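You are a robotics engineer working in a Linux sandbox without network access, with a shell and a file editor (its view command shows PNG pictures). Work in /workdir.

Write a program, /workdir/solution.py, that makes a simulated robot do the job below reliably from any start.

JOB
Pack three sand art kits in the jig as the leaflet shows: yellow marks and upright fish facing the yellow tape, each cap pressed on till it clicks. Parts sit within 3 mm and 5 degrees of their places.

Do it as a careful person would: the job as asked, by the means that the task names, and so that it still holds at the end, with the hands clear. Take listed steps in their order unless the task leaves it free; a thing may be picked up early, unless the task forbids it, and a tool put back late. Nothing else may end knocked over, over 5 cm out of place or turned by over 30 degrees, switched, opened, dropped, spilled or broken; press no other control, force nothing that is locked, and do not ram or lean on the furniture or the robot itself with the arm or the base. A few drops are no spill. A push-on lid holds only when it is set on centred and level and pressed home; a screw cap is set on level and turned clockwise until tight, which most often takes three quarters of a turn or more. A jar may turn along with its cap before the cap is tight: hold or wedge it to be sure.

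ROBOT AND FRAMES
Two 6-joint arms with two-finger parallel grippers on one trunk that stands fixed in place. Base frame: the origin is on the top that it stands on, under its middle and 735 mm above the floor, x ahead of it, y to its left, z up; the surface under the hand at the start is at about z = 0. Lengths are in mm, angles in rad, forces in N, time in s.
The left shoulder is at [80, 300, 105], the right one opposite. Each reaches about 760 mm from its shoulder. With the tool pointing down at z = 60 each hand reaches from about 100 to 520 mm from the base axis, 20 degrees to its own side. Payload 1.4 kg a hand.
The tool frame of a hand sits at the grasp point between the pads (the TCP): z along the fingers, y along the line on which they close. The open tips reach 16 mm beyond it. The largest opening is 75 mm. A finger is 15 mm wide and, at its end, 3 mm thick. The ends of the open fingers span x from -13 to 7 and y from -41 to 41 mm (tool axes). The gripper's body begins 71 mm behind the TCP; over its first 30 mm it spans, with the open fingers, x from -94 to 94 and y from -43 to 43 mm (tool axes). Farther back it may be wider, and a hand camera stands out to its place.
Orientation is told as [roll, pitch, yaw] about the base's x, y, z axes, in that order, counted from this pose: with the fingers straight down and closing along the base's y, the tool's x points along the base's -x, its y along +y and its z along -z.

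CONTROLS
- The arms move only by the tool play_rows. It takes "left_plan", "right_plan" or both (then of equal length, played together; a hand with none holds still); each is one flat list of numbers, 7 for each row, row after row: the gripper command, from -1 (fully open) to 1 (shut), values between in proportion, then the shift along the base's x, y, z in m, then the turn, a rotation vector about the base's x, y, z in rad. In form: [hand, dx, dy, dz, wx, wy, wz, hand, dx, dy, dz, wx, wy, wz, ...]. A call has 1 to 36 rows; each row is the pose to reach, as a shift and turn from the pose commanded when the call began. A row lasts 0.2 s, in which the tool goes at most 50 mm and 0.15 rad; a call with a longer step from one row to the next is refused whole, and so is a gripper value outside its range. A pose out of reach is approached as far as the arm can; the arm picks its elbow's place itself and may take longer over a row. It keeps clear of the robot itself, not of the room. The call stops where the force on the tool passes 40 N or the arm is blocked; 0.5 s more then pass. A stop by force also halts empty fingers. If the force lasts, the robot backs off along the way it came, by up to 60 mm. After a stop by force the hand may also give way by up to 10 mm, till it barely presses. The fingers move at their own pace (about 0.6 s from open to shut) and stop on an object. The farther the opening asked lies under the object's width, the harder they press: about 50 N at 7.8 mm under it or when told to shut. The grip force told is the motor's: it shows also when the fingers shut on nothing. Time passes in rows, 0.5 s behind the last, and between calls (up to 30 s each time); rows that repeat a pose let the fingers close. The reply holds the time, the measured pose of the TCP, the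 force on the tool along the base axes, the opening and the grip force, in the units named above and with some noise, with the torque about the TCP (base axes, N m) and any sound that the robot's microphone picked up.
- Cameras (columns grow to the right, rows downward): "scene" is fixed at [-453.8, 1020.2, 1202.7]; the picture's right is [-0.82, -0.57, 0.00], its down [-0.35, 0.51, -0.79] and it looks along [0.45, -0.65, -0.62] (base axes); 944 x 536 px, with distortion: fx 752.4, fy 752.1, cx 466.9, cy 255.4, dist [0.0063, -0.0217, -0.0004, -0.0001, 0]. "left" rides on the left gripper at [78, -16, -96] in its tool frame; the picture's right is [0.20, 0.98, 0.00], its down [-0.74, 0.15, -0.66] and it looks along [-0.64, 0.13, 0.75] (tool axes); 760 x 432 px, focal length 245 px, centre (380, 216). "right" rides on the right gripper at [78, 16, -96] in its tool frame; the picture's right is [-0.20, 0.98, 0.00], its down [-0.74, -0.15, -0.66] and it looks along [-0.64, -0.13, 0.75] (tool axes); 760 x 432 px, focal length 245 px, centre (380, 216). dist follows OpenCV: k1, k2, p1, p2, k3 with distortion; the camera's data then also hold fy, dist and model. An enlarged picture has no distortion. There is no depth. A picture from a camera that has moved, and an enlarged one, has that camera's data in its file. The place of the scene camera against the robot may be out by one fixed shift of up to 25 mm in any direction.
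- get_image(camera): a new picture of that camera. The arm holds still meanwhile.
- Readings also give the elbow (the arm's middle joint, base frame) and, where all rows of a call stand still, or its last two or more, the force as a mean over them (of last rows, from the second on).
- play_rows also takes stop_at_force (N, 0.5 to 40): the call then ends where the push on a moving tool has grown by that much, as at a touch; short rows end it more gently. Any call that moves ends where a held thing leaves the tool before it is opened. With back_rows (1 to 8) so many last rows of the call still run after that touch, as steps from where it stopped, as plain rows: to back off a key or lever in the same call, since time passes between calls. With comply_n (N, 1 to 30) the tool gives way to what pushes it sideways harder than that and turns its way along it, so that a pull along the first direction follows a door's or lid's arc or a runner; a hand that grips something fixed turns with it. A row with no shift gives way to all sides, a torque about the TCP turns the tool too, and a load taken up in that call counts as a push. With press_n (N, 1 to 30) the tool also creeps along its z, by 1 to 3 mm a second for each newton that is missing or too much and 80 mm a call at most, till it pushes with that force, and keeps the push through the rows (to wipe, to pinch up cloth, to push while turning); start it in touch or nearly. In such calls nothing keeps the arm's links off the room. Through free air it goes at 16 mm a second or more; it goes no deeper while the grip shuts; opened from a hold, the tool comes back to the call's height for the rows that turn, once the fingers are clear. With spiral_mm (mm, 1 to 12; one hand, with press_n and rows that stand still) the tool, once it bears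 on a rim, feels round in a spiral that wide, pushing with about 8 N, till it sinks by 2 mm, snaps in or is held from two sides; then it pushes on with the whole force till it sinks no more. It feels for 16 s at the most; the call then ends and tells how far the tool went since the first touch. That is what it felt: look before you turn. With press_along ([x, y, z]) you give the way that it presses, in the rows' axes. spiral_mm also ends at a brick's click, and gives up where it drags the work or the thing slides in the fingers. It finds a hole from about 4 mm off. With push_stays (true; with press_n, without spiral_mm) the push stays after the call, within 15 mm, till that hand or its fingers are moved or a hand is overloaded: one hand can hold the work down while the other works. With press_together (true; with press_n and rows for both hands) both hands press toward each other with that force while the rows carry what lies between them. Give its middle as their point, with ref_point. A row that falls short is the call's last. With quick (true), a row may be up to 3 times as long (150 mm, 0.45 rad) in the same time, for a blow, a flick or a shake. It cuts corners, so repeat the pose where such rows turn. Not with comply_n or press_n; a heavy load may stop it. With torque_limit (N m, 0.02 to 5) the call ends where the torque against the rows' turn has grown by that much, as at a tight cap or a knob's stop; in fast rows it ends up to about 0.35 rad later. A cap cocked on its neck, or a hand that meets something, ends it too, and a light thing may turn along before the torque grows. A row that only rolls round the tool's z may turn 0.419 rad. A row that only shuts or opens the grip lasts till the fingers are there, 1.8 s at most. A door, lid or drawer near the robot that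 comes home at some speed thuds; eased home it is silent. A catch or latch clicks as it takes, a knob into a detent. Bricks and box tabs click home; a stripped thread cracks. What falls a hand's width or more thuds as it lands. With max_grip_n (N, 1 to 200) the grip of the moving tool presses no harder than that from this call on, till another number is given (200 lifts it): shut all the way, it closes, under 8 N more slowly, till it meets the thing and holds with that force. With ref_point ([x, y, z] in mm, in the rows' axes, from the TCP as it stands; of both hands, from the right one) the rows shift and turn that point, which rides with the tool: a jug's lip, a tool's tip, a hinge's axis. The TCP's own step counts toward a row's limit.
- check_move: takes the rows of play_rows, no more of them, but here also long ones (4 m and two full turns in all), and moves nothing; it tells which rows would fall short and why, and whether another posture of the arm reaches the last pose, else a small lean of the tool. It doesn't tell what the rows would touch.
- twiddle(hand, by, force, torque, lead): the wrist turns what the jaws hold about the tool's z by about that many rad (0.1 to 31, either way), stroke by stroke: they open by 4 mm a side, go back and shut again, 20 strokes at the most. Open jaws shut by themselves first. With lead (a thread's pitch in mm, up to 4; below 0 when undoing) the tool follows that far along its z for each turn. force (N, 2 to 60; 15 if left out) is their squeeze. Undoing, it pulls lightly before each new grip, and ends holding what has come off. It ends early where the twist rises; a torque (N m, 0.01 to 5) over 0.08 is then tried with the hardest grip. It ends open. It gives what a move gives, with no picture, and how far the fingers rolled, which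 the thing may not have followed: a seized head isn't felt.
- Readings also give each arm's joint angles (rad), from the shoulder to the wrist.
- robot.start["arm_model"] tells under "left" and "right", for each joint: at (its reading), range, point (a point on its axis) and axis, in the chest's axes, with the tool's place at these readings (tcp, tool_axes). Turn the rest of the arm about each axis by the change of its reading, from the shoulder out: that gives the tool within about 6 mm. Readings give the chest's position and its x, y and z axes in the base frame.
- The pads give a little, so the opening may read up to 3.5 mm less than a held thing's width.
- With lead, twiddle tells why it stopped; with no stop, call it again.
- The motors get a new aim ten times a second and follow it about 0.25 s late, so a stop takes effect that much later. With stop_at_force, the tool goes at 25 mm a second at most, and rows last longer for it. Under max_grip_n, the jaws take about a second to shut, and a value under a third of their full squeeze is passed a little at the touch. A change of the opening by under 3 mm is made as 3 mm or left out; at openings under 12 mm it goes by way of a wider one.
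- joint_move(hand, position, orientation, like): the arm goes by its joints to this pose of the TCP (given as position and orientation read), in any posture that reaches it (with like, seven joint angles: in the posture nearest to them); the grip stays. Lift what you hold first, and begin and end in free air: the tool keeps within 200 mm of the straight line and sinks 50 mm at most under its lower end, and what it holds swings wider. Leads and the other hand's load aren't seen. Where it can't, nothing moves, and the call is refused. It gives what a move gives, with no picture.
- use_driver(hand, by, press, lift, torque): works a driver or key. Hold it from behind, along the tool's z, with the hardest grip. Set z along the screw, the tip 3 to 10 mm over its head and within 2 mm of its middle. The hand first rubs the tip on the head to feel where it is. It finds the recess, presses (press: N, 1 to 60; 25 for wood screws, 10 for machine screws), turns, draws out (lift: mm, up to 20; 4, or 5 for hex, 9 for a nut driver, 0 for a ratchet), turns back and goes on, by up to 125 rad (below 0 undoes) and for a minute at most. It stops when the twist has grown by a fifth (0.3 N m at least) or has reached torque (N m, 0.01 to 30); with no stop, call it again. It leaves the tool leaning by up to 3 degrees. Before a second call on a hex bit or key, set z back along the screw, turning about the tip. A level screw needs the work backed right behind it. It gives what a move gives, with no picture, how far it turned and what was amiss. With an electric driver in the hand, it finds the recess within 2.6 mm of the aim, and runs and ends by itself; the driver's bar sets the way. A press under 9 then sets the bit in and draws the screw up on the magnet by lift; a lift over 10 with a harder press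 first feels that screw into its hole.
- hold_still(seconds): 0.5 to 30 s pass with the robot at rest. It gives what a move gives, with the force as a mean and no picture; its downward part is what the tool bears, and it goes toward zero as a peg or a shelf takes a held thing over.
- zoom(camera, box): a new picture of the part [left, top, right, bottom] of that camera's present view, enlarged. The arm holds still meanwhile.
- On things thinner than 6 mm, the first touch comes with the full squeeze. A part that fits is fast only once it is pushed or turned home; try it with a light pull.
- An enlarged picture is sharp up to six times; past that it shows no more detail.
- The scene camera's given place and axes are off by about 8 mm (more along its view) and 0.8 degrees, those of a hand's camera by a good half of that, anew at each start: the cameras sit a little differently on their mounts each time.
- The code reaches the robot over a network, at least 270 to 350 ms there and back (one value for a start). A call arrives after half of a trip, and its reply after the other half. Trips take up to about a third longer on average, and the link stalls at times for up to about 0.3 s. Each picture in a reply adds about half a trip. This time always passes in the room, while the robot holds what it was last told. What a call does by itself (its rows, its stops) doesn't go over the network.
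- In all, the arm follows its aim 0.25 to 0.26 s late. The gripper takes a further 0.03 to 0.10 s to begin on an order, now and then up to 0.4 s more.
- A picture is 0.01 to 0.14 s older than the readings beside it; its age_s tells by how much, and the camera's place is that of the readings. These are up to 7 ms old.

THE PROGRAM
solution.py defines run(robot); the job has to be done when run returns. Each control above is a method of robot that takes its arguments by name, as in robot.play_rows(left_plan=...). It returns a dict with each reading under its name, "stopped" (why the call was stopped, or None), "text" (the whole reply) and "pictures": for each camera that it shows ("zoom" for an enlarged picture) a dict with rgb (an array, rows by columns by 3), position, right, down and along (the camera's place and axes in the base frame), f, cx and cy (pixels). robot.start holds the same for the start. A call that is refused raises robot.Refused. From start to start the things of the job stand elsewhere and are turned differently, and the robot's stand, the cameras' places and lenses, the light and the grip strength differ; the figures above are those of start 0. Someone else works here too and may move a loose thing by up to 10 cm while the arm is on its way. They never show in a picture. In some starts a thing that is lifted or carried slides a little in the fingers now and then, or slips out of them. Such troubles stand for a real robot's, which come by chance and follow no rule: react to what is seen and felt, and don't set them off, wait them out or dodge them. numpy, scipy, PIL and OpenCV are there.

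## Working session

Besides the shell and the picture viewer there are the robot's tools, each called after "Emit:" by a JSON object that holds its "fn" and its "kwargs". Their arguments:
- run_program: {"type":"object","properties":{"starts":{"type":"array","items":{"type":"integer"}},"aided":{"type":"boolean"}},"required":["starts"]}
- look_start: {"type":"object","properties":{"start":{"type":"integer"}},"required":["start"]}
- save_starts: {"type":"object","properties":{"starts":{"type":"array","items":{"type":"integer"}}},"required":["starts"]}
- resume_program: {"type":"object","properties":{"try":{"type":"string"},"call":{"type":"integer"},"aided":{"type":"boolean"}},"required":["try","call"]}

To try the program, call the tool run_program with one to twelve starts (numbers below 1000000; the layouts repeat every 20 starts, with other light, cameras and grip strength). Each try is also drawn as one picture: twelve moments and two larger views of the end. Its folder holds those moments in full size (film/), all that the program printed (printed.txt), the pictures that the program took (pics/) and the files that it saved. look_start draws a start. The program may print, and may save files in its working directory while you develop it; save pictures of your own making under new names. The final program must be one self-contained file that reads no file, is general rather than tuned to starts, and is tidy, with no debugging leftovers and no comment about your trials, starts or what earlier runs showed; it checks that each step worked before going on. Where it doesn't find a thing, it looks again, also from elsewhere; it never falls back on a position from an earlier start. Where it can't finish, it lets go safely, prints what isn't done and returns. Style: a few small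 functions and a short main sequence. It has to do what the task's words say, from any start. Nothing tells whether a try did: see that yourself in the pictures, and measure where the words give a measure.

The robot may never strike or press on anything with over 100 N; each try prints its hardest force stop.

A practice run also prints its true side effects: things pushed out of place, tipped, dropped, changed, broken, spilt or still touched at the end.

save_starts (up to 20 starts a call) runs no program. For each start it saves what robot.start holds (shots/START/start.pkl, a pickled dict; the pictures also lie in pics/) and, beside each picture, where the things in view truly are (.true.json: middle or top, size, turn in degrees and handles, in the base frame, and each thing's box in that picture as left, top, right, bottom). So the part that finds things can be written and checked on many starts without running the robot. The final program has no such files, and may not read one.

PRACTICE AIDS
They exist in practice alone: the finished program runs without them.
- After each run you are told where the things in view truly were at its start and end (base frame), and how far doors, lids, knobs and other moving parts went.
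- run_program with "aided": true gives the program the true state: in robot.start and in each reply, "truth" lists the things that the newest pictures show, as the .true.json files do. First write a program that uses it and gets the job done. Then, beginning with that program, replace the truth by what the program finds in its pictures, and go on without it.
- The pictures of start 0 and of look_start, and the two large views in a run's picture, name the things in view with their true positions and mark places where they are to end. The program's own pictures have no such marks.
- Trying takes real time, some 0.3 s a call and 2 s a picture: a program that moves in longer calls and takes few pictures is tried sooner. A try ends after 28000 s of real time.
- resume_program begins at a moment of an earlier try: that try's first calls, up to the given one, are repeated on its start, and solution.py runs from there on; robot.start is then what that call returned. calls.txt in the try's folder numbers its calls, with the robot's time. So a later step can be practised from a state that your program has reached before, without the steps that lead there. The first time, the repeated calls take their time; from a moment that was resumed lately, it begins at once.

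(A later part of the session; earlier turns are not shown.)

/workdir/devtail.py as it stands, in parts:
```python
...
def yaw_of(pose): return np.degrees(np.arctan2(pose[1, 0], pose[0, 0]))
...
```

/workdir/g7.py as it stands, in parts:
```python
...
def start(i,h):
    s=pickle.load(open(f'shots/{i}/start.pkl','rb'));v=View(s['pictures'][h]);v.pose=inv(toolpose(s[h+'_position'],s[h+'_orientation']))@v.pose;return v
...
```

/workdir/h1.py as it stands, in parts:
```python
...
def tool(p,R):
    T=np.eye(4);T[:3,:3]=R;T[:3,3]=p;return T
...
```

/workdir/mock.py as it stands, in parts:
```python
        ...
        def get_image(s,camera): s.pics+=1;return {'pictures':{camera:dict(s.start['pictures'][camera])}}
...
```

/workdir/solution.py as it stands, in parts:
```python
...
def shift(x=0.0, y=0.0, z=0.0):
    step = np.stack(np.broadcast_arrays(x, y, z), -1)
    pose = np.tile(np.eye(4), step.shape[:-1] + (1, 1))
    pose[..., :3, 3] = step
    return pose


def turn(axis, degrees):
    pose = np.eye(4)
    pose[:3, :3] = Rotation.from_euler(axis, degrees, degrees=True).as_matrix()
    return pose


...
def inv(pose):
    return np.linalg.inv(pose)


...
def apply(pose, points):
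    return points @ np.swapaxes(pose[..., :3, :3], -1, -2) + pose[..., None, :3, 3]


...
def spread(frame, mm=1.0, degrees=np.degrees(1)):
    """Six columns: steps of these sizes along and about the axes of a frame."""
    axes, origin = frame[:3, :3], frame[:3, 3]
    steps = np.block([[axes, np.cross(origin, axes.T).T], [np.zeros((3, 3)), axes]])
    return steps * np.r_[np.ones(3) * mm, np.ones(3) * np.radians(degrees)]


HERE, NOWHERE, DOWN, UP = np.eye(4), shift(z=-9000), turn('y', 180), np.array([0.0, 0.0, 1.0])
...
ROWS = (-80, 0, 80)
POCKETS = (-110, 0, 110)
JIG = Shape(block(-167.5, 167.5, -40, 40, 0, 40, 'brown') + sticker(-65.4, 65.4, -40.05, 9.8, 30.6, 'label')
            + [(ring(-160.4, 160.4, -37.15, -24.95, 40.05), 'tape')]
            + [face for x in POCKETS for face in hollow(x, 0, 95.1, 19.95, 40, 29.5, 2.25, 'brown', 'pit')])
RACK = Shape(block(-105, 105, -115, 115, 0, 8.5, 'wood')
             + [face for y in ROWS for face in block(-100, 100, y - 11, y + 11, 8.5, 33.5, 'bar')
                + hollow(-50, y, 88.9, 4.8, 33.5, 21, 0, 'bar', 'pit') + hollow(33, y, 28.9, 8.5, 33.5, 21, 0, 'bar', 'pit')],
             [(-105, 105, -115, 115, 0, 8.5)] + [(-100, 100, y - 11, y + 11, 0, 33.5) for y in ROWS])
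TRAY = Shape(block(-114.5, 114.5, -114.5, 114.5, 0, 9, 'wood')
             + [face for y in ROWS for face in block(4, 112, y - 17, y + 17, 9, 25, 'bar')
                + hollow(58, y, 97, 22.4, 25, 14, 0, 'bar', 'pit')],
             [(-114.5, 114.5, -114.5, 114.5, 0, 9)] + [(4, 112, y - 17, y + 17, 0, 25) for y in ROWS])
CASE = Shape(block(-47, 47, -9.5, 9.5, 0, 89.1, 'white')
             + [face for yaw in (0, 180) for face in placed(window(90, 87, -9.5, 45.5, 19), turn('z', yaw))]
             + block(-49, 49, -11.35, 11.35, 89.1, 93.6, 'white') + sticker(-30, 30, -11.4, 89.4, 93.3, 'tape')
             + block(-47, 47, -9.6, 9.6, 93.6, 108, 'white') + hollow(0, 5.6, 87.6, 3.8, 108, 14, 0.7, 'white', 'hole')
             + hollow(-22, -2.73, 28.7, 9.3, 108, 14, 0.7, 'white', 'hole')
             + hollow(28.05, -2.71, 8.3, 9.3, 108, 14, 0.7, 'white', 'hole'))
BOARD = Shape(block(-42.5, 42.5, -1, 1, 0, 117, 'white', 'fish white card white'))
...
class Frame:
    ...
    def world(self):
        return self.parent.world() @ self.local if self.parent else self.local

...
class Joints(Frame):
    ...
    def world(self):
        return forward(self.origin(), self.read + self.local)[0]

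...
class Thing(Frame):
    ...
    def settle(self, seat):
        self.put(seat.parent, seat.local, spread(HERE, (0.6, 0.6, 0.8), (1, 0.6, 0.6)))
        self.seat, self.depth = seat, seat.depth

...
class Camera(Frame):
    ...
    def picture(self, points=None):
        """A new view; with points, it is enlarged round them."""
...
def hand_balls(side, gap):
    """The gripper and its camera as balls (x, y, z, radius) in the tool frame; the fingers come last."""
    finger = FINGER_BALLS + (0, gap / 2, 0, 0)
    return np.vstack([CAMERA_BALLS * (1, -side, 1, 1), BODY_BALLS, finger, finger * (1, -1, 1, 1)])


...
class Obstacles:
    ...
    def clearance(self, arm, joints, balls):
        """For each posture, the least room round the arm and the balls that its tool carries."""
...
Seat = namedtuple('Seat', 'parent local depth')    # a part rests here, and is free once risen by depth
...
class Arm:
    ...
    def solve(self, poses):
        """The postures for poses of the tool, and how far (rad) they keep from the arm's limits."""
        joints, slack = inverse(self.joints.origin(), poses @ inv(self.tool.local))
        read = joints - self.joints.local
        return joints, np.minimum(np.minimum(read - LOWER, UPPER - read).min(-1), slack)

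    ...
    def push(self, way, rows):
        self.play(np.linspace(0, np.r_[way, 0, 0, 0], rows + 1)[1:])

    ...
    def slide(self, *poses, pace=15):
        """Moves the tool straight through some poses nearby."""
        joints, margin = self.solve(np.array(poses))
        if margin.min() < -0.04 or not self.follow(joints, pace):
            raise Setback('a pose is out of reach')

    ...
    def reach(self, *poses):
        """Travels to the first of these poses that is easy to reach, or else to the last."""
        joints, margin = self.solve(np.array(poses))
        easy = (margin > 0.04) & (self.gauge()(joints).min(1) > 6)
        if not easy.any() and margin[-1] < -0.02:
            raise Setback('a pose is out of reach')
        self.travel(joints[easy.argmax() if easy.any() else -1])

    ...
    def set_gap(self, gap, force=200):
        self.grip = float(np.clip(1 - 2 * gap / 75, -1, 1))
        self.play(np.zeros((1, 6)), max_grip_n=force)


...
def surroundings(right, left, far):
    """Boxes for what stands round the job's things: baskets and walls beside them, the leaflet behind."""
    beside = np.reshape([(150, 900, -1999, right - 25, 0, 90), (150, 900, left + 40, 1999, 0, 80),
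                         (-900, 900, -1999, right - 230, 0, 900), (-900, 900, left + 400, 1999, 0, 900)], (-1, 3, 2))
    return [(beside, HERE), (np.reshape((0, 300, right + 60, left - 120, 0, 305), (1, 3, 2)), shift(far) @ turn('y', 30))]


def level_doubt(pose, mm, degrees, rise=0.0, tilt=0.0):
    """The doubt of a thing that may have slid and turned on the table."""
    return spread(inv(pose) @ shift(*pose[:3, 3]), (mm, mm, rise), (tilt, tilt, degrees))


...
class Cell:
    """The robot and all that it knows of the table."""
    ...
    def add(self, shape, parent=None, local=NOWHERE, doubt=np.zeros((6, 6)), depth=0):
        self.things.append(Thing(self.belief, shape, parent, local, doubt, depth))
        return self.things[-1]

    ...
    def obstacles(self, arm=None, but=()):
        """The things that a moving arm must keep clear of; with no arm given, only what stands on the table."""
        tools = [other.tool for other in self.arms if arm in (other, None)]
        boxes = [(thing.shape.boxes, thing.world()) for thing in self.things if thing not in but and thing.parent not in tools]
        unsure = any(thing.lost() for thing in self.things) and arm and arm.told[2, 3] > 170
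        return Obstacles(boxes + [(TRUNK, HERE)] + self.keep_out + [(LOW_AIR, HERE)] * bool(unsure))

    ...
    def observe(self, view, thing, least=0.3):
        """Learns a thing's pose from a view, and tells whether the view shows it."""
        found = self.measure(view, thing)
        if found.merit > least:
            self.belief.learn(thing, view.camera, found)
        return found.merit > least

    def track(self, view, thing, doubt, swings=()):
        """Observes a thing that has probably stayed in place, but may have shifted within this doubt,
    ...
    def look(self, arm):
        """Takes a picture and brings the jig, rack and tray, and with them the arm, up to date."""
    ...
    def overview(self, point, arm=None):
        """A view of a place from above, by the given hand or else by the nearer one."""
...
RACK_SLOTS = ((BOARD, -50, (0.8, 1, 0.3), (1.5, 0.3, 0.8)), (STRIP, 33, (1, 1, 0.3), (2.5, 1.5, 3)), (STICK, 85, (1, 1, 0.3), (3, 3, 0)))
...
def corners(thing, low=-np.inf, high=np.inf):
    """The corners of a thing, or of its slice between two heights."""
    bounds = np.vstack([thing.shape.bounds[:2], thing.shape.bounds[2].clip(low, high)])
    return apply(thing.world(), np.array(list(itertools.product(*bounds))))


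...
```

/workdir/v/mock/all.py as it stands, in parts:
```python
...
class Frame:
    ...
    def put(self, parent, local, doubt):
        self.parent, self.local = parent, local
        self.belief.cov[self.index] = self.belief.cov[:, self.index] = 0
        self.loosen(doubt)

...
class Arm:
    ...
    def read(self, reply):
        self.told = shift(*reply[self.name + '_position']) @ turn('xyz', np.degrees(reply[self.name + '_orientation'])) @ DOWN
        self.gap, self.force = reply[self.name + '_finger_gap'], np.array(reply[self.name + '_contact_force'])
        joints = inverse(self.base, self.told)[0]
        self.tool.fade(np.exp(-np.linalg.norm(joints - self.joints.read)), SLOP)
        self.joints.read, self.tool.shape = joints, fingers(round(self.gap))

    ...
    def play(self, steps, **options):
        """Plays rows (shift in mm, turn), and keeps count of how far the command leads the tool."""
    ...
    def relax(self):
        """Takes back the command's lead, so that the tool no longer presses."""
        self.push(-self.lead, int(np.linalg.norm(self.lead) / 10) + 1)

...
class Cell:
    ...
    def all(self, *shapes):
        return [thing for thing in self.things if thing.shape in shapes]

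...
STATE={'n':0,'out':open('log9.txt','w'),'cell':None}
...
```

View /workdir/runs/024_start55/film.png

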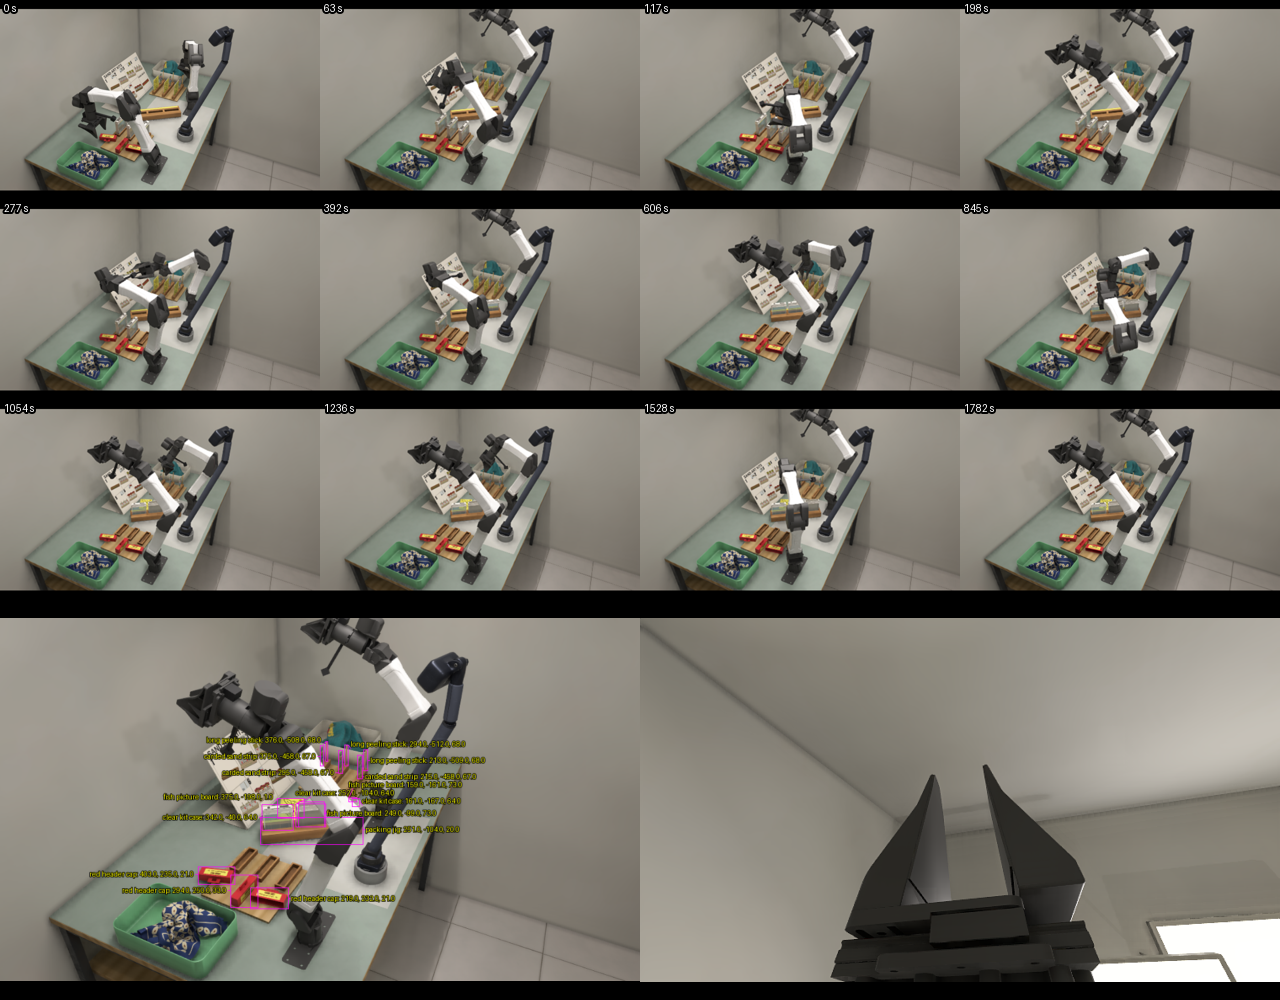

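```bash
cd /workdir && cat exp_base.py | head -40; cat exp5.py | head -30; cat dev.py; sed -n '345,353p' runs/024_start55/calls.txt | cut -c1-150; python rep.py 024_start55 713 853
```

```text
import numpy as np, time, pickle
from scipy.spatial.transform import Rotation as Rot
from PIL import Image
np.set_printoptions(precision=2,suppress=True,linewidth=200)
def Rz(a): return Rot.from_euler('z',a,degrees=True).as_matrix()
def Ry(a): return Rot.from_euler('y',a,degrees=True).as_matrix()
def Rx(a): return Rot.from_euler('x',a,degrees=True).as_matrix()
DOWN=np.diag([-1.,1,-1])
def rv(R): return Rot.from_matrix(R).as_rotvec()
import numpy as np, json
from scipy.spatial.transform import Rotation as Rot
LO=np.array([-2.58,-1.536,0.035,-1.536,-1.536,-2.059]);HI=np.array([2.58,2.059,3.054,1.536,1.536,2.059])
BASE={'left':np.array([60,300,105.]),'right':np.array([60,-300,105.])}
def ik(hand,p,R):
    """p (...,3), R (...,3,3) -> q(...,6), margin"""
    x,y,z=R[...,0],R[...,1],R[...,2]
    W=p-44*x-166.4*z-BASE[hand]
    a=np.arctan2(W[...,1],W[...,0]); r=np.hypot(W[...,0],W[...,1])
    er=np.stack([np.cos(a),np.sin(a),0*a],-1); et=np.stack([-np.sin(a),np.cos(a),0*a],-1)
    zr=(z*er).sum(-1); zt=(z*et).sum(-1)
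    pitch=np.arctan2(zr,-z[...,2]); q5=np.arcsin(np.clip(zt,-1,1))
    wr=r-20-74*np.sin(pitch); wz=W[...,2]+74*np.cos(pitch)
    d=np.hypot(wr,wz)
    c=(d*d-264**2-252.25**2)/(2*264*252.25)
    bend=np.arccos(np.clip(c,-1,1))
    q2=np.arctan2(wr,wz)-np.arctan2(252.25*np.sin(bend),264+252.25*np.cos(bend))
    q3=bend+1.811-np.pi/2
    q4=np.pi-pitch-q2-q3
    x0=-(er*np.cos(pitch)[...,None]+np.array([0,0,1.])*np.sin(pitch)[...,None])
    y0=np.cross(z,x0)
    q6=np.arctan2((x*y0).sum(-1),(x*x0).sum(-1))
    q=np.stack([a,q2,q3,q4,q5,q6],-1)
    m=np.minimum(q-LO,HI-q).min(-1)
    m=np.minimum(m,(516-d)/200)
    return q,m
def fk(hand,q):
    a,q2,q3,q4,q5,q6=q
    er=np.array([np.cos(a),np.sin(a),0]);et=np.array([-np.sin(a),np.cos(a),0]);ez=np.array([0,0,1.])
    e=1.811-q2-q3;pitch=np.pi-q2-q3-q4
    d=er*np.sin(pitch)-ez*np.cos(pitch)
def _run(robot):
    cell = Cell(robot)
    jig, rack, tray = [cell.add(shape) for shape in (JIG, RACK, TRAY)]
    for y in ROWS:
        cell.add(CASE, tray, shift(58, y, 11), spread(HERE, (0.8, 0.8, 0.3), (0.5, 0.3, 0.8)), 14)
        for shape, x, mm, degrees in RACK_SLOTS:
            cell.add(shape, rack, shift(x, y, 12), spread(HERE, mm, degrees), 21.5)
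    for arm in cell.arms:
        arm.follow(np.linspace(arm.posture() - (0, 0.35, 0, 0, 0, 0), REST, 20))
    locate(cell, [jig, rack, tray], [HERE], TABLE_AREA)
    marks = np.concatenate([apply(thing.world(), thing.shape.marks) for thing in (rack, tray)])
    cell.keep_out = surroundings(marks[:, 1].min(), marks[:, 1].max(), apply(rack.world(), RACK.marks)[:, 0].max())
    L,R=cell.arms
    cell.overview(rack.world()[:2,3],R);cell.overview(jig.world()[:2,3],R);cell.overview(jig.world()[:2,3],L);L.park()
    part=cell.all(STRIP)[0];kind=STRIPS
    sc,sp=ease(R,kind,part.world(),part.depth,cell.obstacles(but=part))
    g=int(np.argmax(sc*kind.sees_foot-kind.cost))
    pick_up(cell,R,kind,part,g,HERE)
    for yaw in (0,-150,-90,170,40):
        T=entry(R,shift(270,-150,70)@turn('z',yaw),0,-17,10)@inv(part.local)
        if R.solve(T)[1]<0.05: say('skip',yaw);continue
        L.park();R.reach(T)
        y=part.world()[:3,1];p=apply(part.world(),np.array([[0,0,40.]]))[0]
        for el in (0.15,0.6):
            L.aim_at(p,220,[s*y*np.cos(el)+UP*np.sin(el) for s in(-1,1)])
            v=cell.look(L);cell.observe(v,R.tool)
            v=L.camera.picture(corners(part));cell.track(v,part,slip(part))
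import json, glob, pickle, time, os
from PIL import Image
_src=''.join(open(f).read() for f in sorted(glob.glob('/workdir/src/[a-z]_*.py')))
open('/workdir/v/_all.py','w').write(_src)
exec(compile(_src,'/workdir/v/_all.py','exec'))
np.set_printoptions(precision=2,suppress=True,linewidth=200)
def load(f):
    f=f.replace('.png','')
    p=json.load(open(f+'.json')); p['rgb']=np.array(Image.open(f+'.png').convert('RGB'))
    return View(p)
def draw(view,items,others=[],k=2,crop=None,reach=1):
    im=cv2.resize(view.rgb.astype(np.uint8),None,fx=k,fy=k,interpolation=cv2.INTER_CUBIC)
    for i,(shape,pose) in enumerate(items):
        m,n,c=outline(view,shape,pose,others+[x for j,x in enumerate(items) if j!=i],reach,3000)
        px=(view.pixels(apply(inv(view.pose)@pose,m))+0.5)*k-0.5
        col=[(0,255,255),(255,0,255),(0,255,0),(0,80,255)][i%4]
        for p in px: cv2.circle(im,tuple((p*16).astype(int)),10,col,-1,cv2.LINE_AA,4)
    if crop: im=im[crop[1]*k:crop[3]*k,crop[0]*k:crop[2]*k]
    return im
def save(ims,out,cols=2,scale=1.0):
    import sheet
    sheet.sheet(ims if isinstance(ims,list) else [ims],out,cols if isinstance(ims,list) else 1,scale)
def camdoubt(view,pose,mm=8,deg=3):
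    return spread(inv(pose)@view.pose,mm,deg)
def camerr(view,true,est):
    """true camera pose relative to the read one, in base axes"""
    C=true@inv(est)@view.pose
    return np.r_[C[:3,3]-view.pose[:3,3],np.degrees(Rotation.from_matrix(C[:3,:3]@view.pose[:3,:3].T).as_rotvec())]
def rectify(view,pose,x0,x1,y0,y1,k,grid=10):
    """picture of the plane z=0 of pose"""
    X,Y=np.meshgrid(np.arange(x0,x1,1/k),np.arange(y1,y0,-1/k))
    P=np.stack([X,Y,0*X],-1).reshape(-1,3)
    px=view.pixels(apply(inv(view.pose)@pose,P)).reshape(X.shape+(2,))
    im=cv2.remap(view.rgb,px.astype(np.float32),None,cv2.INTER_CUBIC).clip(0,255).astype(np.uint8)
    for x in np.arange(np.ceil(x0/grid)*grid,x1,grid):
        u=int(round((x-x0)*k));cv2.line(im,(u,0),(u,8),(0,0,255),1);cv2.putText(im,'%g'%x,(u-8,20),0,0.35,(0,0,255))
        for y in np.arange(np.ceil(y0/grid)*grid,y1,grid):
            v=int(round((y1-y)*k));cv2.circle(im,(u,v),1,(0,0,255),-1)
    for y in np.arange(np.ceil(y0/grid)*grid,y1,grid):
        v=int(round((y1-y)*k));cv2.putText(im,'%g'%y,(2,v+4),0,0.35,(0,0,255))
    return im
def param_fit(make,par,free,shots,iters=4,sig=1.5,others=None,quiet=False):
    """make(par,view)->faces ; shots: list of [views,guess,doubt]"""
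    par=dict(par);p0=dict(par);poses=[]
    for k,(vs,T,D) in enumerate(shots):
        P,s=fit(vs[:1],Shape(make(par,vs[0])),T,others(k) if others else [],D);poses.append(P)
    for it in range(iters):
        nf=len(free);N=nf+6*len(shots);data=[]
        for k,(vs,T,D) in enumerate(shots):
            for v in vs:
                S=Shape(make(par,v));Q=S.quads
                A=Q.reshape(-1,3);B=np.roll(Q,-1,1).reshape(-1,3)
                dQ=[]
                for n in free:
                    q=dict(par);q[n]+=0.01;dQ.append((np.array([x for x,_ in make(q,v)],float)-Q)/0.01)
                dQ=np.array(dQ);dA=dQ.reshape(len(free),-1,3);dB=np.roll(dQ,-1,2).reshape(len(free),-1,3)
                e=outline(v,S,poses[k],others(k) if others else [],1,900)
                if not len(e[0]): continue
                sl,pl,st=edge_offsets(v,poses[k],e)
                m=e[0];d=B-A;t=np.clip(((m[:,None]-A)*d).sum(2)/((d*d).sum(1)+1e-9),0,1)
                dist=np.linalg.norm(A+t[...,None]*d-m[:,None],axis=2);j=dist.argmin(1);t=t[np.arange(len(j)),j][:,None]
                dm=dA[:,j]*(1-t)+dB[:,j]*t
                J=np.zeros((len(m),N));J[:,:nf]=np.einsum('fnc,nc->nf',dm,sl[:,:3]);J[:,nf+6*k:nf+6*k+6]=sl
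                data.append((J,pl,st))
        J,pl,st=map(np.concatenate,zip(*data))
        H0=np.zeros((N,N));g0=np.zeros(N)
        for i,n in enumerate(free): H0[i,i]=1/sig**2;g0[i]=H0[i,i]*(par[n]-p0[n])
        for k,(vs,T,D) in enumerate(shots):
            s=slice(nf+6*k,nf+6*k+6);H0[s,s]=inv(D@D.T+np.diag([1e-6]*3+[1e-10]*3));g0[s]=H0[s,s]@untwist(inv(T)@poses[k])
        x=np.zeros(N)
        for w in np.repeat((3,2.5,2,1.5) if it==0 else (2,1.5,1.2,1) if it<iters-1 else (1.2,1,.8),3):
            W=st*np.exp(-.5*((pl-(J@x)[:,None])/w)**2);tot=W.sum(1)+1e-9;aim=(W*pl).sum(1)/tot;tr=tot/(tot+.15)/1.5**2
            H=J.T*tr@J+H0;x=np.linalg.solve(H,J.T@(tr*aim)-g0)
        for i,n in enumerate(free): par[n]+=x[i]
        for k in range(len(shots)): poses[k]=poses[k]@twist(x[nf+6*k:nf+6*k+6])
    sd=np.sqrt(np.diag(inv(H)))
    print(' '.join(f'{n}={par[n]:.2f}({sd[i]:.2f})' for i,n in enumerate(free)),'rms',np.sqrt((tr*(aim-J@x)**2).sum()/tr.sum()))
    if not quiet:
      for k,(vs,T,D) in enumerate(shots):
        S=Shape(make(par,vs[0]));print(k,round(float(agreement(vs[0],poses[k][None],outline(vs[0],S,poses[k],others(k) if others else [],2,300),2)[0]),2),camerr(vs[0],T,poses[k]))
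    return par,poses
def moved(faces,x=0,y=0,z=0): return [(np.array(q)+[x,y,z],p) for q,p in faces]
R3='runs/003_start10/pics/';R4='runs/004_start10/pics/';R6='runs/006_start10/pics/'
def shot(names,T,mm=8,deg=3):
    vs=[load(n) for n in names];return [vs,T,camdoubt(vs[0],T,mm,deg)]
345 695.6 s play_rows
346 696.9 s play_rows
347 697.3 s get_image
348 698.6 s play_rows
349 700.9 s play_rows
350 705.4 s play_rows
351 710.9 s play_rows
352 711.2 s get_image
353 719.2 s play_rows
```

View /workdir/v/a.png

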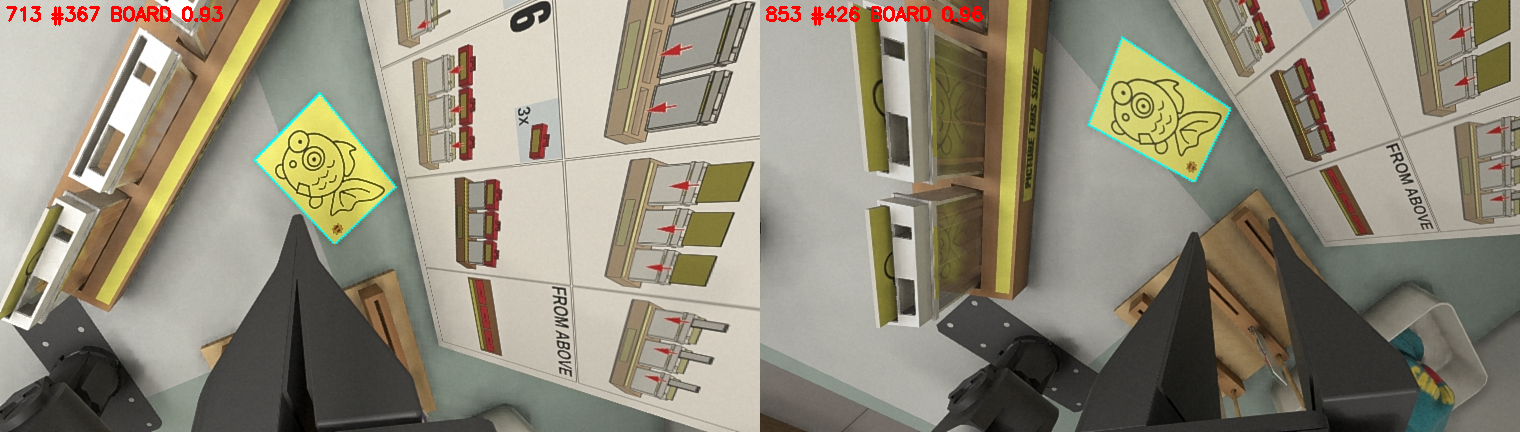

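```bash
cd /workdir && cat > xhead.py <<'EOF'


def truth(cell, name='fish'):
    r = cell.robot.get_image(camera='scene')
    return [(t['centre'], t['yaw'], t.get('tilt')) for t in r.get('truth', []) if name in t['name']]


def setup55(robot):
    robot.start['pictures'] = {n: robot.get_image(camera=n)['pictures'][n] for n in ('scene', 'left', 'right')}
    cell = Cell(robot)
    jig, rack, tray = [cell.add(s, None, p, level_doubt(p, 3, 1)) for s, p in (
        (JIG, shift(251, -104) @ turn('z', 35)), (RACK, shift(295, -425) @ turn('z', -90)), (TRAY, shift(293, 190) @ turn('z', -92)))]
    for thing in (jig, rack, tray):
        thing.heading = thing.world()[:3, 0]
    for x in POCKETS:
        case = cell.add(CASE); case.settle(Seat(jig, shift(x, 0, 10.5), 29.5)); case.home = True
        if x < 100:
            b = cell.add(BOARD); b.settle(Seat(case, shift(0, 5.6, 2), 106)); b.home = True
    for y in ROWS:
        for shape, x, mm, degrees in RACK_SLOTS[1:]:
            cell.add(shape, rack, shift(x, y, 12), spread(HERE, mm, degrees), 21.5)
    marks = np.concatenate([apply(thing.world(), thing.shape.marks) for thing in (rack, tray)])
    cell.keep_out = surroundings(marks[:, 1].min(), marks[:, 1].max(), apply(rack.world(), RACK.marks)[:, 0].max())
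    L, R = cell.arms
    for thing in (rack, jig, jig):
        cell.overview(thing.world()[:2, 3], R)
    pose = shift(375, -198, 1) @ turn('z', 22) @ turn('x', -90) @ shift(z=-58.5)
    part = cell.add(BOARD, None, pose, level_doubt(pose, 5, 3), 10)
    return cell, part


def flat_look(cell, part, arm):
    view = cell.overview(apply(part.world(), part.shape.bounds.mean(1)[None])[0, :2], arm)
    view = arm.camera.picture(apply(part.world(), part.shape.marks * 2))
    found = cell.track(view, part, level_doubt(part.world(), 15, 12))
    print('look', round(found.merit, 2), apply(part.world(), part.shape.bounds.mean(1)[None])[0].round(1), round(yaw_of(part.world()), 1))
EOF
cat > x1.py <<'EOF'
def _run(robot):
    cell, part = setup55(robot)
    L, R = cell.arms
    for force in (6, 20):
        flat_look(cell, part, R)
        middle = shift(*apply(part.world(), np.array([[0, 0, 58.5]]))[0, :2]) @ turn('z', yaw_of(part.world()))
        options = [middle @ shift(sx * 42.5, sy * 58.5) @ turn('z', np.degrees(np.arctan2(-sy, -sx))) @ shift(14) @ turn('z', side) @ DOWN @ shift(z=-16)
                   for sx in (-1, 1) for sy in (-1, 1) for side in (0, 180)]
        joints, margin = R.solve(np.array(options))
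        room = cell.obstacles(but=[part]).clearance(R, R.solve(shift(z=25) @ np.array(options))[0], hand_balls(R.side, 60))
        print(margin.round(2), room.round(0))
        pose = options[np.minimum(margin * 100, room).argmax()]
        local = inv(part.world()) @ pose
        R.set_gap(60)
        R.reach(shift(z=30) @ pose)
        cell.look(R)
        for rise in (20, 6):
            cell.observe(R.camera.picture(corners(part)), part)
            R.slide(shift(z=rise) @ part.world() @ local, pace=6)
        R.lead = np.zeros(3)
        for _ in range(4):
            R.push(-UP * 4, 2)
            print('down', R.tool.world()[:3, 3].round(1), R.force, R.lead.round(1))
        R.camera.picture(corners(part))
        R.set_gap(0, force)
        print('gap', R.gap)
        R.camera.picture(corners(part))
        R.push(UP * 45, 10)
        print('gap', R.gap)
        R.camera.picture(corners(part))
        R.set_gap(60)
EOF
cat > xb.sh <<'EOF'
#!/bin/bash
cd /workdir; cat src/[a-z]_*.py devtail.py xhead.py $1 > solution.py; python -m py_compile solution.py
EOF
chmod +x xb.sh; cp solution.py sol_024.py; ./xb.sh x1.py
```

```text
(no output)
```

Emit:
{"fn": "resume_program", "kwargs": {"try": "024_start55", "call": 350, "aided": true}}

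```text
start 55: the program ran to its end; ended at 820 s after 56 calls; force stops 0; side effects: none; picture: runs/025_start55/film.png
truly, at the start (base frame, mm): packing jig middle [251.0, -104.0, 20.0], turned 35.0 degrees; clear kit case middle [211.0, 135.0, 65.0], turned -92.0 degrees; fish picture board middle [214.0, -375.0, 71.0], turned -90.0 degrees; carded sand strip middle [215.0, -458.0, 67.0], turned -90.0 degrees; long peeling stick middle [213.0, -509.0, 68.0], turned -90.0 degrees; clear kit case middle [291.0, 132.0, 65.0], turned -92.0 degrees; fish picture board middle [294.0, -375.0, 71.0], turned -90.0 degrees; carded sand strip middle [295.0, -458.0, 67.0], turned -90.0 degrees; long peeling stick middle [294.0, -512.0, 68.0], turned -90.0 degrees; clear kit case middle [370.0, 130.0, 65.0], turned -92.0 degrees; fish picture board middle [377.0, -375.0, 71.0], turned -90.0 degrees; carded sand strip middle [375.0, -458.0, 67.0], turned -90.0 degrees; long peeling stick middle [376.0, -508.0, 68.0], turned -90.0 degrees; red header cap middle [219.0, 232.0, 21.0], turned 9.0 degrees; red header cap middle [294.0, 250.0, 33.0], turned -92.0 degrees; red header cap middle [403.0, 235.0, 21.0], turned -163.0 degrees
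truly, at the end (base frame, mm): packing jig middle [251.0, -104.0, 20.0], turned 35.0 degrees; clear kit case middle [161.0, -167.0, 64.0], turned 35.0 degrees; fish picture board middle [214.0, -375.0, 71.0], turned -90.0 degrees; carded sand strip middle [215.0, -458.0, 67.0], turned -90.0 degrees; clear kit case middle [252.0, -104.0, 64.0], turned 35.0 degrees; fish picture board middle [159.0, -161.0, 73.0], turned 35.0 degrees; carded sand strip middle [295.0, -458.0, 67.0], turned -90.0 degrees; long peeling stick middle [294.0, -512.0, 68.0], turned -90.0 degrees; clear kit case middle [342.0, -40.0, 64.0], turned 35.0 degrees; fish picture board middle [388.0, -148.0, 1.0], turned 21.0 degrees; carded sand strip middle [375.0, -458.0, 67.0], turned -90.0 degrees; long peeling stick middle [376.0, -508.0, 68.0], turned -90.0 degrees; red header cap middle [219.0, 232.0, 21.0], turned 9.0 degrees; red header cap middle [294.0, 250.0, 33.0], turned -92.0 degrees; red header cap middle [403.0, 235.0, 21.0], turned -163.0 degrees; kit packing leaflet middle [542.0, -231.0, 133.0], turned -92.0 degrees
look 0.96 [ 375.5 -198.     1. ] 22.4
[ 0.59  0.13  0.59 -0.16 -0.48  0.45 -0.22  0.48] [ 19.  24.   5. -22. -21. -52.   3.  -1.]
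down [ 365.  -255.3   17.7] [-0.1  0.1  0. ] [0.6 0.  1.1]
down [ 365.1 -256.1   17.5] [1.9 0.4 4.3] [ 0.5  0.8 -2.7]
down [ 365.2 -255.1   17.2] [-0.8  0.1  5.3] [ 0.4 -0.2 -6.4]
down [ 365.3 -255.4   17. ] [ 2.1  0.5 10.8] [  0.3   0.1 -10.2]
gap 0.4
gap 0.0
look 0.96 [ 382.1 -175.1    1. ] 25.0
[ 0.58  0.1   0.58 -0.16 -0.47  0.41 -0.22  0.45] [ 13.  15.  -3. -17. -30. -59.  -0. -16.]
down [ 372.6 -231.4   18.1] [1.  0.3 0.8] [ 0.2 -0.6  0.1]
down [ 372.8 -231.3   17.6] [-0.4  0.   4.2] [ 0.  -0.7 -3.4]
down [ 372.8 -231.3   17.5] [ 0.1 -0.8  6.4] [ 0.  -0.7 -7.3]
down [ 372.8 -231.3   17.4] [1.6 0.1 8.8] [  0.   -0.7 -11.2]
gap 0.0
gap 0.0
cpu 8 rss 208
```

```bash
cd /workdir && python -c "import mujoco" 2>&1 | tail -1; cat >> xhead.py <<'EOF'


def tell(cell, arm, part, label):
    arm.camera.picture(apply(arm.tool.world(), np.array([[-30, -30, 16], [30, 30, 16.]])))
    t = [(t['centre'], t['yaw'], t.get('tilt'), t.get('foot_top_z')) for t in STATE['last'].get('truth', []) if ('fish' if part.shape is BOARD else 'case') in t['name'] and t.get('tilt', 0) > 10]
    print(label, STATE['n'], t, 'tip', apply(arm.tool.world(), np.array([[0, 0, 16.]]))[0].round(1), 'f', arm.force, 'lead', arm.lead.round(0), 'gap', arm.gap)


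def scoop_pose(phi, gap, side):
    return shift(z=2.66 * np.sin(np.radians(phi))) @ turn('x', phi) @ shift(y=gap / 2) @ turn('z', side) @ DOWN @ shift(z=-16)


def edge_frames(part):
    middle = shift(*apply(part.world(), part.shape.bounds.mean(1)[None])[0, :2]) @ turn('z', yaw_of(part.world()))
    hx, _, hz = np.ptp(part.shape.bounds, axis=1) / 2
    return [middle @ turn('z', a) @ shift(y=-h) for a, h in ((0, hz), (90, hx), (180, hz), (270, hx))]
EOF
cat > x2.py <<'EOF'
def _run(robot):
    cell, part = setup55(robot)
    L, R = cell.arms
    for phi in (25, 45, 60):
        flat_look(cell, part, R)
        E = max(edge_frames(part), key=lambda E: E[:2, 1] @ (-0.57, 0.82))
        local = inv(part.world()) @ E
        side = max((0, 180), key=lambda s: R.solve(E @ scoop_pose(phi, 24, s))[1])
        P = scoop_pose(phi, 24, side)
        print('phi', phi, 'margin', R.solve(E @ P)[1], cell.obstacles(but=[part]).clearance(R, R.solve((E @ shift(0, -6, 30) @ P)[None])[0], hand_balls(R.side, 24)))
        R.set_gap(24)
        R.reach(E @ shift(0, -8, 35) @ P)
        cell.look(R)
        for rise in (20, 6):
            cell.observe(R.camera.picture(corners(part)), part)
            R.slide(part.world() @ local @ shift(0, -8, rise) @ P, pace=6)
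        R.lead = np.zeros(3)
        R.push(-UP * 32, 8)
        tell(cell, R, part, 'down')
        for _ in range(2):
            R.push(E[:3, 1] * 18, 6)
            tell(cell, R, part, 'push')
        R.relax()
        R.push(UP * 10 + E[:3, 1] * 8, 5)
        tell(cell, R, part, 'up')
        R.push(UP * 30 - E[:3, 1] * 15, 5)
EOF
./xb.sh x2.py
```

```text
(no output)
```

Emit:
{"fn": "resume_program", "kwargs": {"try": "024_start55", "call": 350, "aided": true}}

```text
start 55: the program ran to its end; ended at 758 s after 22 calls; force stops 0; side effects: none; picture: runs/026_start55/film.png
truly, at the start (base frame, mm): packing jig middle [251.0, -104.0, 20.0], turned 35.0 degrees; clear kit case middle [211.0, 135.0, 65.0], turned -92.0 degrees; fish picture board middle [214.0, -375.0, 71.0], turned -90.0 degrees; carded sand strip middle [215.0, -458.0, 67.0], turned -90.0 degrees; long peeling stick middle [213.0, -509.0, 68.0], turned -90.0 degrees; clear kit case middle [291.0, 132.0, 65.0], turned -92.0 degrees; fish picture board middle [294.0, -375.0, 71.0], turned -90.0 degrees; carded sand strip middle [295.0, -458.0, 67.0], turned -90.0 degrees; long peeling stick middle [294.0, -512.0, 68.0], turned -90.0 degrees; clear kit case middle [370.0, 130.0, 65.0], turned -92.0 degrees; fish picture board middle [377.0, -375.0, 71.0], turned -90.0 degrees; carded sand strip middle [375.0, -458.0, 67.0], turned -90.0 degrees; long peeling stick middle [376.0, -508.0, 68.0], turned -90.0 degrees; red header cap middle [219.0, 232.0, 21.0], turned 9.0 degrees; red header cap middle [294.0, 250.0, 33.0], turned -92.0 degrees; red header cap middle [403.0, 235.0, 21.0], turned -163.0 degrees
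truly, at the end (base frame, mm): packing jig middle [251.0, -104.0, 20.0], turned 35.0 degrees; clear kit case middle [161.0, -167.0, 64.0], turned 35.0 degrees; fish picture board middle [214.0, -375.0, 71.0], turned -90.0 degrees; carded sand strip middle [215.0, -458.0, 67.0], turned -90.0 degrees; clear kit case middle [252.0, -104.0, 64.0], turned 35.0 degrees; fish picture board middle [159.0, -161.0, 73.0], turned 35.0 degrees; carded sand strip middle [295.0, -458.0, 67.0], turned -90.0 degrees; long peeling stick middle [294.0, -512.0, 68.0], turned -90.0 degrees; clear kit case middle [342.0, -40.0, 64.0], turned 35.0 degrees; fish picture board middle [375.0, -198.0, 1.0], turned 22.0 degrees; carded sand strip middle [375.0, -458.0, 67.0], turned -90.0 degrees; long peeling stick middle [376.0, -508.0, 68.0], turned -90.0 degrees; red header cap middle [219.0, 232.0, 21.0], turned 9.0 degrees; red header cap middle [294.0, 250.0, 33.0], turned -92.0 degrees; red header cap middle [403.0, 235.0, 21.0], turned -163.0 degrees; kit packing leaflet middle [564.0, -232.0, 133.0], turned -89.0 degrees
look 0.94 [ 375.5 -197.7    1. ] 22.3
phi 25 margin 0.31085009413573617 [-36.4]
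<run_path>.Setback: stopped in row 5 (right hand): the arm was blocked; the commanded pose is now the measured one
cpu 5 rss 189 ['#22 stopped in row 5 (right hand): the arm was blocked; the commanded pose']
```

```bash
cd /workdir && python - <<'EOF'
s=open('x2.py').read()
a=s.index("        E = max(edge"); b=s.index("        R.set_gap(24)")
s=s[:a]+'''        options = [(E, scoop_pose(phi, 24, side)) for E in edge_frames(part) for side in (0, 180)]
        poses = np.array([E @ shift(0, -8, 25) @ P for E, P in options])
        joints, margin = R.solve(poses)
        room = cell.obstacles(but=[part]).clearance(R, joints, hand_balls(R.side, 24))
        print('phi', phi, margin.round(2), room.round(0))
        score = np.minimum(margin * 100, room)
        if score.max() < 3: continue
        E, P = options[score.argmax()]
        local = inv(part.world()) @ E
'''+s[b:]
s=s.replace("R.push(E[:3, 1] * 18, 6)","R.push(E[:3, 1] * 14, 6)")
open('x2.py','w').write(s)
EOF
./xb.sh x2.py
```

```text
(no output)
```

Emit:
{"fn": "resume_program", "kwargs": {"try": "024_start55", "call": 350, "aided": true}}

```text
start 55: the program ran to its end; ended at 742 s after 23 calls; force stops 1, the hardest at 42 N; side effects: none; picture: runs/027_start55/film.png
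truly, at the start (base frame, mm): packing jig middle [251.0, -104.0, 20.0], turned 35.0 degrees; clear kit case middle [211.0, 135.0, 65.0], turned -92.0 degrees; fish picture board middle [214.0, -375.0, 71.0], turned -90.0 degrees; carded sand strip middle [215.0, -458.0, 67.0], turned -90.0 degrees; long peeling stick middle [213.0, -509.0, 68.0], turned -90.0 degrees; clear kit case middle [291.0, 132.0, 65.0], turned -92.0 degrees; fish picture board middle [294.0, -375.0, 71.0], turned -90.0 degrees; carded sand strip middle [295.0, -458.0, 67.0], turned -90.0 degrees; long peeling stick middle [294.0, -512.0, 68.0], turned -90.0 degrees; clear kit case middle [370.0, 130.0, 65.0], turned -92.0 degrees; fish picture board middle [377.0, -375.0, 71.0], turned -90.0 degrees; carded sand strip middle [375.0, -458.0, 67.0], turned -90.0 degrees; long peeling stick middle [376.0, -508.0, 68.0], turned -90.0 degrees; red header cap middle [219.0, 232.0, 21.0], turned 9.0 degrees; red header cap middle [294.0, 250.0, 33.0], turned -92.0 degrees; red header cap middle [403.0, 235.0, 21.0], turned -163.0 degrees
truly, at the end (base frame, mm): packing jig middle [251.0, -104.0, 20.0], turned 35.0 degrees; clear kit case middle [161.0, -167.0, 64.0], turned 35.0 degrees; fish picture board middle [214.0, -375.0, 71.0], turned -90.0 degrees; carded sand strip middle [215.0, -458.0, 67.0], turned -90.0 degrees; long peeling stick middle [213.0, -509.0, 68.0], turned -90.0 degrees; clear kit case middle [252.0, -104.0, 64.0], turned 35.0 degrees; fish picture board middle [159.0, -161.0, 73.0], turned 35.0 degrees; carded sand strip middle [295.0, -458.0, 67.0], turned -90.0 degrees; long peeling stick middle [294.0, -512.0, 68.0], turned -90.0 degrees; clear kit case middle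 [342.0, -40.0, 64.0], turned 35.0 degrees; fish picture board middle [375.0, -198.0, 1.0], turned 22.0 degrees; red header cap middle [219.0, 232.0, 21.0], turned 9.0 degrees; red header cap middle [294.0, 250.0, 33.0], turned -92.0 degrees; red header cap middle [403.0, 235.0, 21.0], turned -163.0 degrees; kit packing leaflet middle [539.0, -232.0, 133.0], turned -92.0 degrees; card board middle [295.0, -425.0, 17.0], turned -90.0 degrees
look 0.95 [ 375.7 -197.5    1. ] 22.3
phi 25 [ 0.21 -0.49 -0.26 -0.28 -0.75  0.3   0.64  0.51] [-40. -29. -42. -74. -16.  -5.  25.  17.]
down 22 [([375.0, -198.0, 1.0], 22.0, 90, [0.0, 2.0])] tip [ 338.2 -210.7    3.5] f [-14.   -9.5  30.7] lead [  1.   0. -24.] gap 24.4
<run_path>.Setback: stopped in row 4 (right hand): the force on the tool passed its limit at 42 N (the readings are from after the stop); the commande
cpu 5 rss 191 ['#23 stopped in row 4 (right hand): the force on the tool passed its limit ']
```

```bash
cd /workdir && python - <<'EOF'
s=open('x2.py').read()
s=s.replace("        R.push(-UP * 32, 8)\n","        while R.force[2] < 10 and R.lead[2] > -25:\n            R.push(-UP * 5, 2)\n")
open('x2.py','w').write(s)
EOF
./xb.sh x2.py
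```

```text
(no output)
```

Emit:
{"fn": "resume_program", "kwargs": {"try": "024_start55", "call": 350, "aided": true}}

```text
start 55: the program ran to its end; ended at 792 s after 61 calls; force stops 0; side effects: none; picture: runs/028_start55/film.png
truly, at the start (base frame, mm): packing jig middle [251.0, -104.0, 20.0], turned 35.0 degrees; clear kit case middle [211.0, 135.0, 65.0], turned -92.0 degrees; fish picture board middle [214.0, -375.0, 71.0], turned -90.0 degrees; carded sand strip middle [215.0, -458.0, 67.0], turned -90.0 degrees; long peeling stick middle [213.0, -509.0, 68.0], turned -90.0 degrees; clear kit case middle [291.0, 132.0, 65.0], turned -92.0 degrees; fish picture board middle [294.0, -375.0, 71.0], turned -90.0 degrees; carded sand strip middle [295.0, -458.0, 67.0], turned -90.0 degrees; long peeling stick middle [294.0, -512.0, 68.0], turned -90.0 degrees; clear kit case middle [370.0, 130.0, 65.0], turned -92.0 degrees; fish picture board middle [377.0, -375.0, 71.0], turned -90.0 degrees; carded sand strip middle [375.0, -458.0, 67.0], turned -90.0 degrees; long peeling stick middle [376.0, -508.0, 68.0], turned -90.0 degrees; red header cap middle [219.0, 232.0, 21.0], turned 9.0 degrees; red header cap middle [294.0, 250.0, 33.0], turned -92.0 degrees; red header cap middle [403.0, 235.0, 21.0], turned -163.0 degrees
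truly, at the end (base frame, mm): packing jig middle [251.0, -104.0, 20.0], turned 35.0 degrees; clear kit case middle [161.0, -167.0, 64.0], turned 35.0 degrees; fish picture board middle [215.0, -375.0, 71.0], turned -90.0 degrees; carded sand strip middle [215.0, -458.0, 67.0], turned -90.0 degrees; long peeling stick middle [213.0, -508.0, 68.0], turned -90.0 degrees; clear kit case middle [252.0, -104.0, 64.0], turned 35.0 degrees; fish picture board middle [159.0, -161.0, 73.0], turned 35.0 degrees; carded sand strip middle [295.0, -458.0, 67.0], turned -90.0 degrees; long peeling stick middle [293.0, -512.0, 68.0], turned -90.0 degrees; clear kit case middle [342.0, -40.0, 64.0], turned 35.0 degrees; fish picture board middle [418.0, -184.0, 1.0], turned 8.0 degrees; carded sand strip middle [375.0, -458.0, 67.0], turned -90.0 degrees; long peeling stick middle [377.0, -508.0, 68.0], turned -90.0 degrees; red header cap middle [219.0, 232.0, 21.0], turned 9.0 degrees; red header cap middle [294.0, 250.0, 33.0], turned -92.0 degrees; red header cap middle [403.0, 235.0, 21.0], turned -163.0 degrees
look 0.96 [ 375.5 -197.9    1. ] 22.4
phi 25 [ 0.2  -0.49 -0.25 -0.28 -0.76  0.3   0.64  0.51] [-40. -29. -40. -75. -16.  -6.  25.  17.]
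down 24 [([375.0, -198.0, 1.0], 22.0, 90, [0.0, 2.0])] tip [ 339.4 -210.6    6.6] f [-5.7 -3.5 12.6] lead [ -0.  -0. -10.] gap 24.4
push 26 [([375.0, -198.0, 1.0], 22.0, 90, [0.0, 2.0])] tip [ 340.1 -210.6    5.9] f [-10.3  -7.9  17.1] lead [12.  5. -9.] gap 24.6
push 28 [([375.0, -198.0, 1.0], 22.0, 90, [0.0, 2.0])] tip [ 340.3 -209.8    3.9] f [-12.   -9.5  22.7] lead [24.  9. -8.] gap 24.8
up 31 [([375.0, -198.0, 1.0], 22.0, 90, [0.0, 2.0])] tip [ 347.6 -208.2   12.7] f [-0.1 -0.6 -0.8] lead [1. 2. 2.] gap 24.1
look 0.95 [ 375.5 -197.7    1. ] 22.3
phi 45 [-0.08 -0.23 -0.8  -0.79 -0.48  0.09  0.29  0.24] [ -81.  -52.  -94. -121.  -32.  -25.   14.   12.]
down 50 [([391.0, -191.0, 1.0], 19.0, 90, [0.0, 2.0])] tip [ 358.5 -205.5   10.8] f [-3.2 -1.2  8.3] lead [-20.  -8. -27.] gap 23.7
push 52 [([404.0, -187.0, 1.0], 14.0, 90, [0.0, 2.0])] tip [ 369.4 -199.5   10.7] f [-5.5 -2.3 10.2] lead [-18.  -8. -27.] gap 23.7
push 54 [([417.0, -184.0, 1.0], 9.0, 90, [0.0, 2.0])] tip [ 380.8 -193.9   10.9] f [-4.6 -1.7  8.5] lead [-17.  -8. -28.] gap 23.7
up 57 [([418.0, -184.0, 1.0], 8.0, 90, [0.0, 2.0])] tip [ 384.9 -191.2   14.2] f [-0.1 -0.2 -3.2] lead [ 3. -0.  5.] gap 24.1
look 0.93 [ 417.1 -184.2    1. ] 8.2
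phi 60 [-0.11 -0.28 -0.94 -0.95 -0.41 -0.72  0.09  0.22] [-106.  -75. -136. -153.  -31.  -34.   -6.  -16.]
cpu 8 rss 202
```

```bash
cd /workdir && cat > x3.py <<'EOF'
def bear_down(arm, force):
    start = arm.force[2]
    while arm.force[2] < start + force and arm.lead[2] > -25:
        arm.push(-UP * 3, 2)


def _run(robot):
    cell, part = setup55(robot)
    L, R = cell.arms
    jig = cell.all(JIG)[0]
    flat_look(cell, part, R)
    wall = jig.world() @ shift(48, -40)
    M = shift(*apply(part.world(), np.array([[0, 0, 58.5]]))[0, :2]) @ turn('z', yaw_of(part.world()))
    M = max([M, M @ turn('z', 180)], key=lambda M: M[:3, 1] @ wall[:3, 1])
    goal = wall @ shift(y=-58.5)
    def best(frames, gap):
        scores = []
        for poses in frames:
            joints, margin = R.solve(np.array(poses))
            room = cell.obstacles(but=[part]).clearance(R, R.solve(shift(z=15) @ np.array(poses))[0], hand_balls(R.side, gap))
            scores.append(min(margin.min() * 100, room.min()))
        print('scores', np.round(scores))
        assert max(scores) > 3
        return np.argmax(scores)
    tools = [shift(z=2) @ turn('z', a) @ DOWN @ shift(z=-16) for a in range(0, 360, 30)]
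    T = tools[best([[M @ T, goal @ T] for T in tools], 55)]
    R.set_gap(55)
    R.reach(shift(z=30) @ M @ T)
    R.slide(shift(z=4) @ M @ T, pace=8)
    R.lead = np.zeros(3)
    bear_down(R, 3)
    tell(cell, R, part, 'pressed')
    R.slide(goal @ inv(M) @ R.tool.world(), pace=6)
    tell(cell, R, part, 'dragged')
    R.relax()
    R.push(UP * 30, 4)
    part.put(None, goal @ inv(M) @ part.world(), level_doubt(part.world(), 5, 3))
    flat_look(cell, part, R)
    for force in (8, 15):
        E = max(edge_frames(part), key=lambda E: E[:3, 1] @ wall[:3, 1])
        local = inv(part.world()) @ E
        def arc(E, b, P): return E @ shift(0, 117 * (1 - np.cos(np.radians(b))), 117 * np.sin(np.radians(b))) @ P
        tools = [scoop_pose(5, 40, side) for side in (0, 180)]
        P = tools[best([[arc(E, b, P) for b in (0, 30, 60)] for P in tools], 40)]
        R.set_gap(40)
        R.reach(E @ shift(0, -5, 30) @ P)
        cell.look(R)
        for rise in (20, 5):
            cell.observe(R.camera.picture(corners(part)), part)
            R.slide(part.world() @ local @ shift(0, -5, rise) @ P, pace=6)
        R.lead = np.zeros(3)
        bear_down(R, 2)
        tell(cell, R, part, 'down')
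        R.push(E[:3, 1] * 18, 6)
        tell(cell, R, part, 'pushed')
        bear_down(R, force)
        tell(cell, R, part, 'pressed')
        R.push(-UP * R.lead[2], 4)
        tell(cell, R, part, 'eased')
        E = R.tool.world() @ inv(P)
        E = shift(*E[:2, 3]) @ turn('z', yaw_of(E))
        for b0, b1 in ((0, 10), (10, 25), (25, 45), (45, 60)):
            way = [arc(E, b, P)[:3, 3] - arc(E, b0, P)[:3, 3] for b in np.linspace(b0, b1, 9)[1:]]
            R.play(np.c_[way, np.zeros((8, 3))])
            tell(cell, R, part, f'arc {b1}')
        R.push(UP * 30, 4)
        flat_look(cell, part, R)
EOF
./xb.sh x3.py
```

```text
(no output)
```

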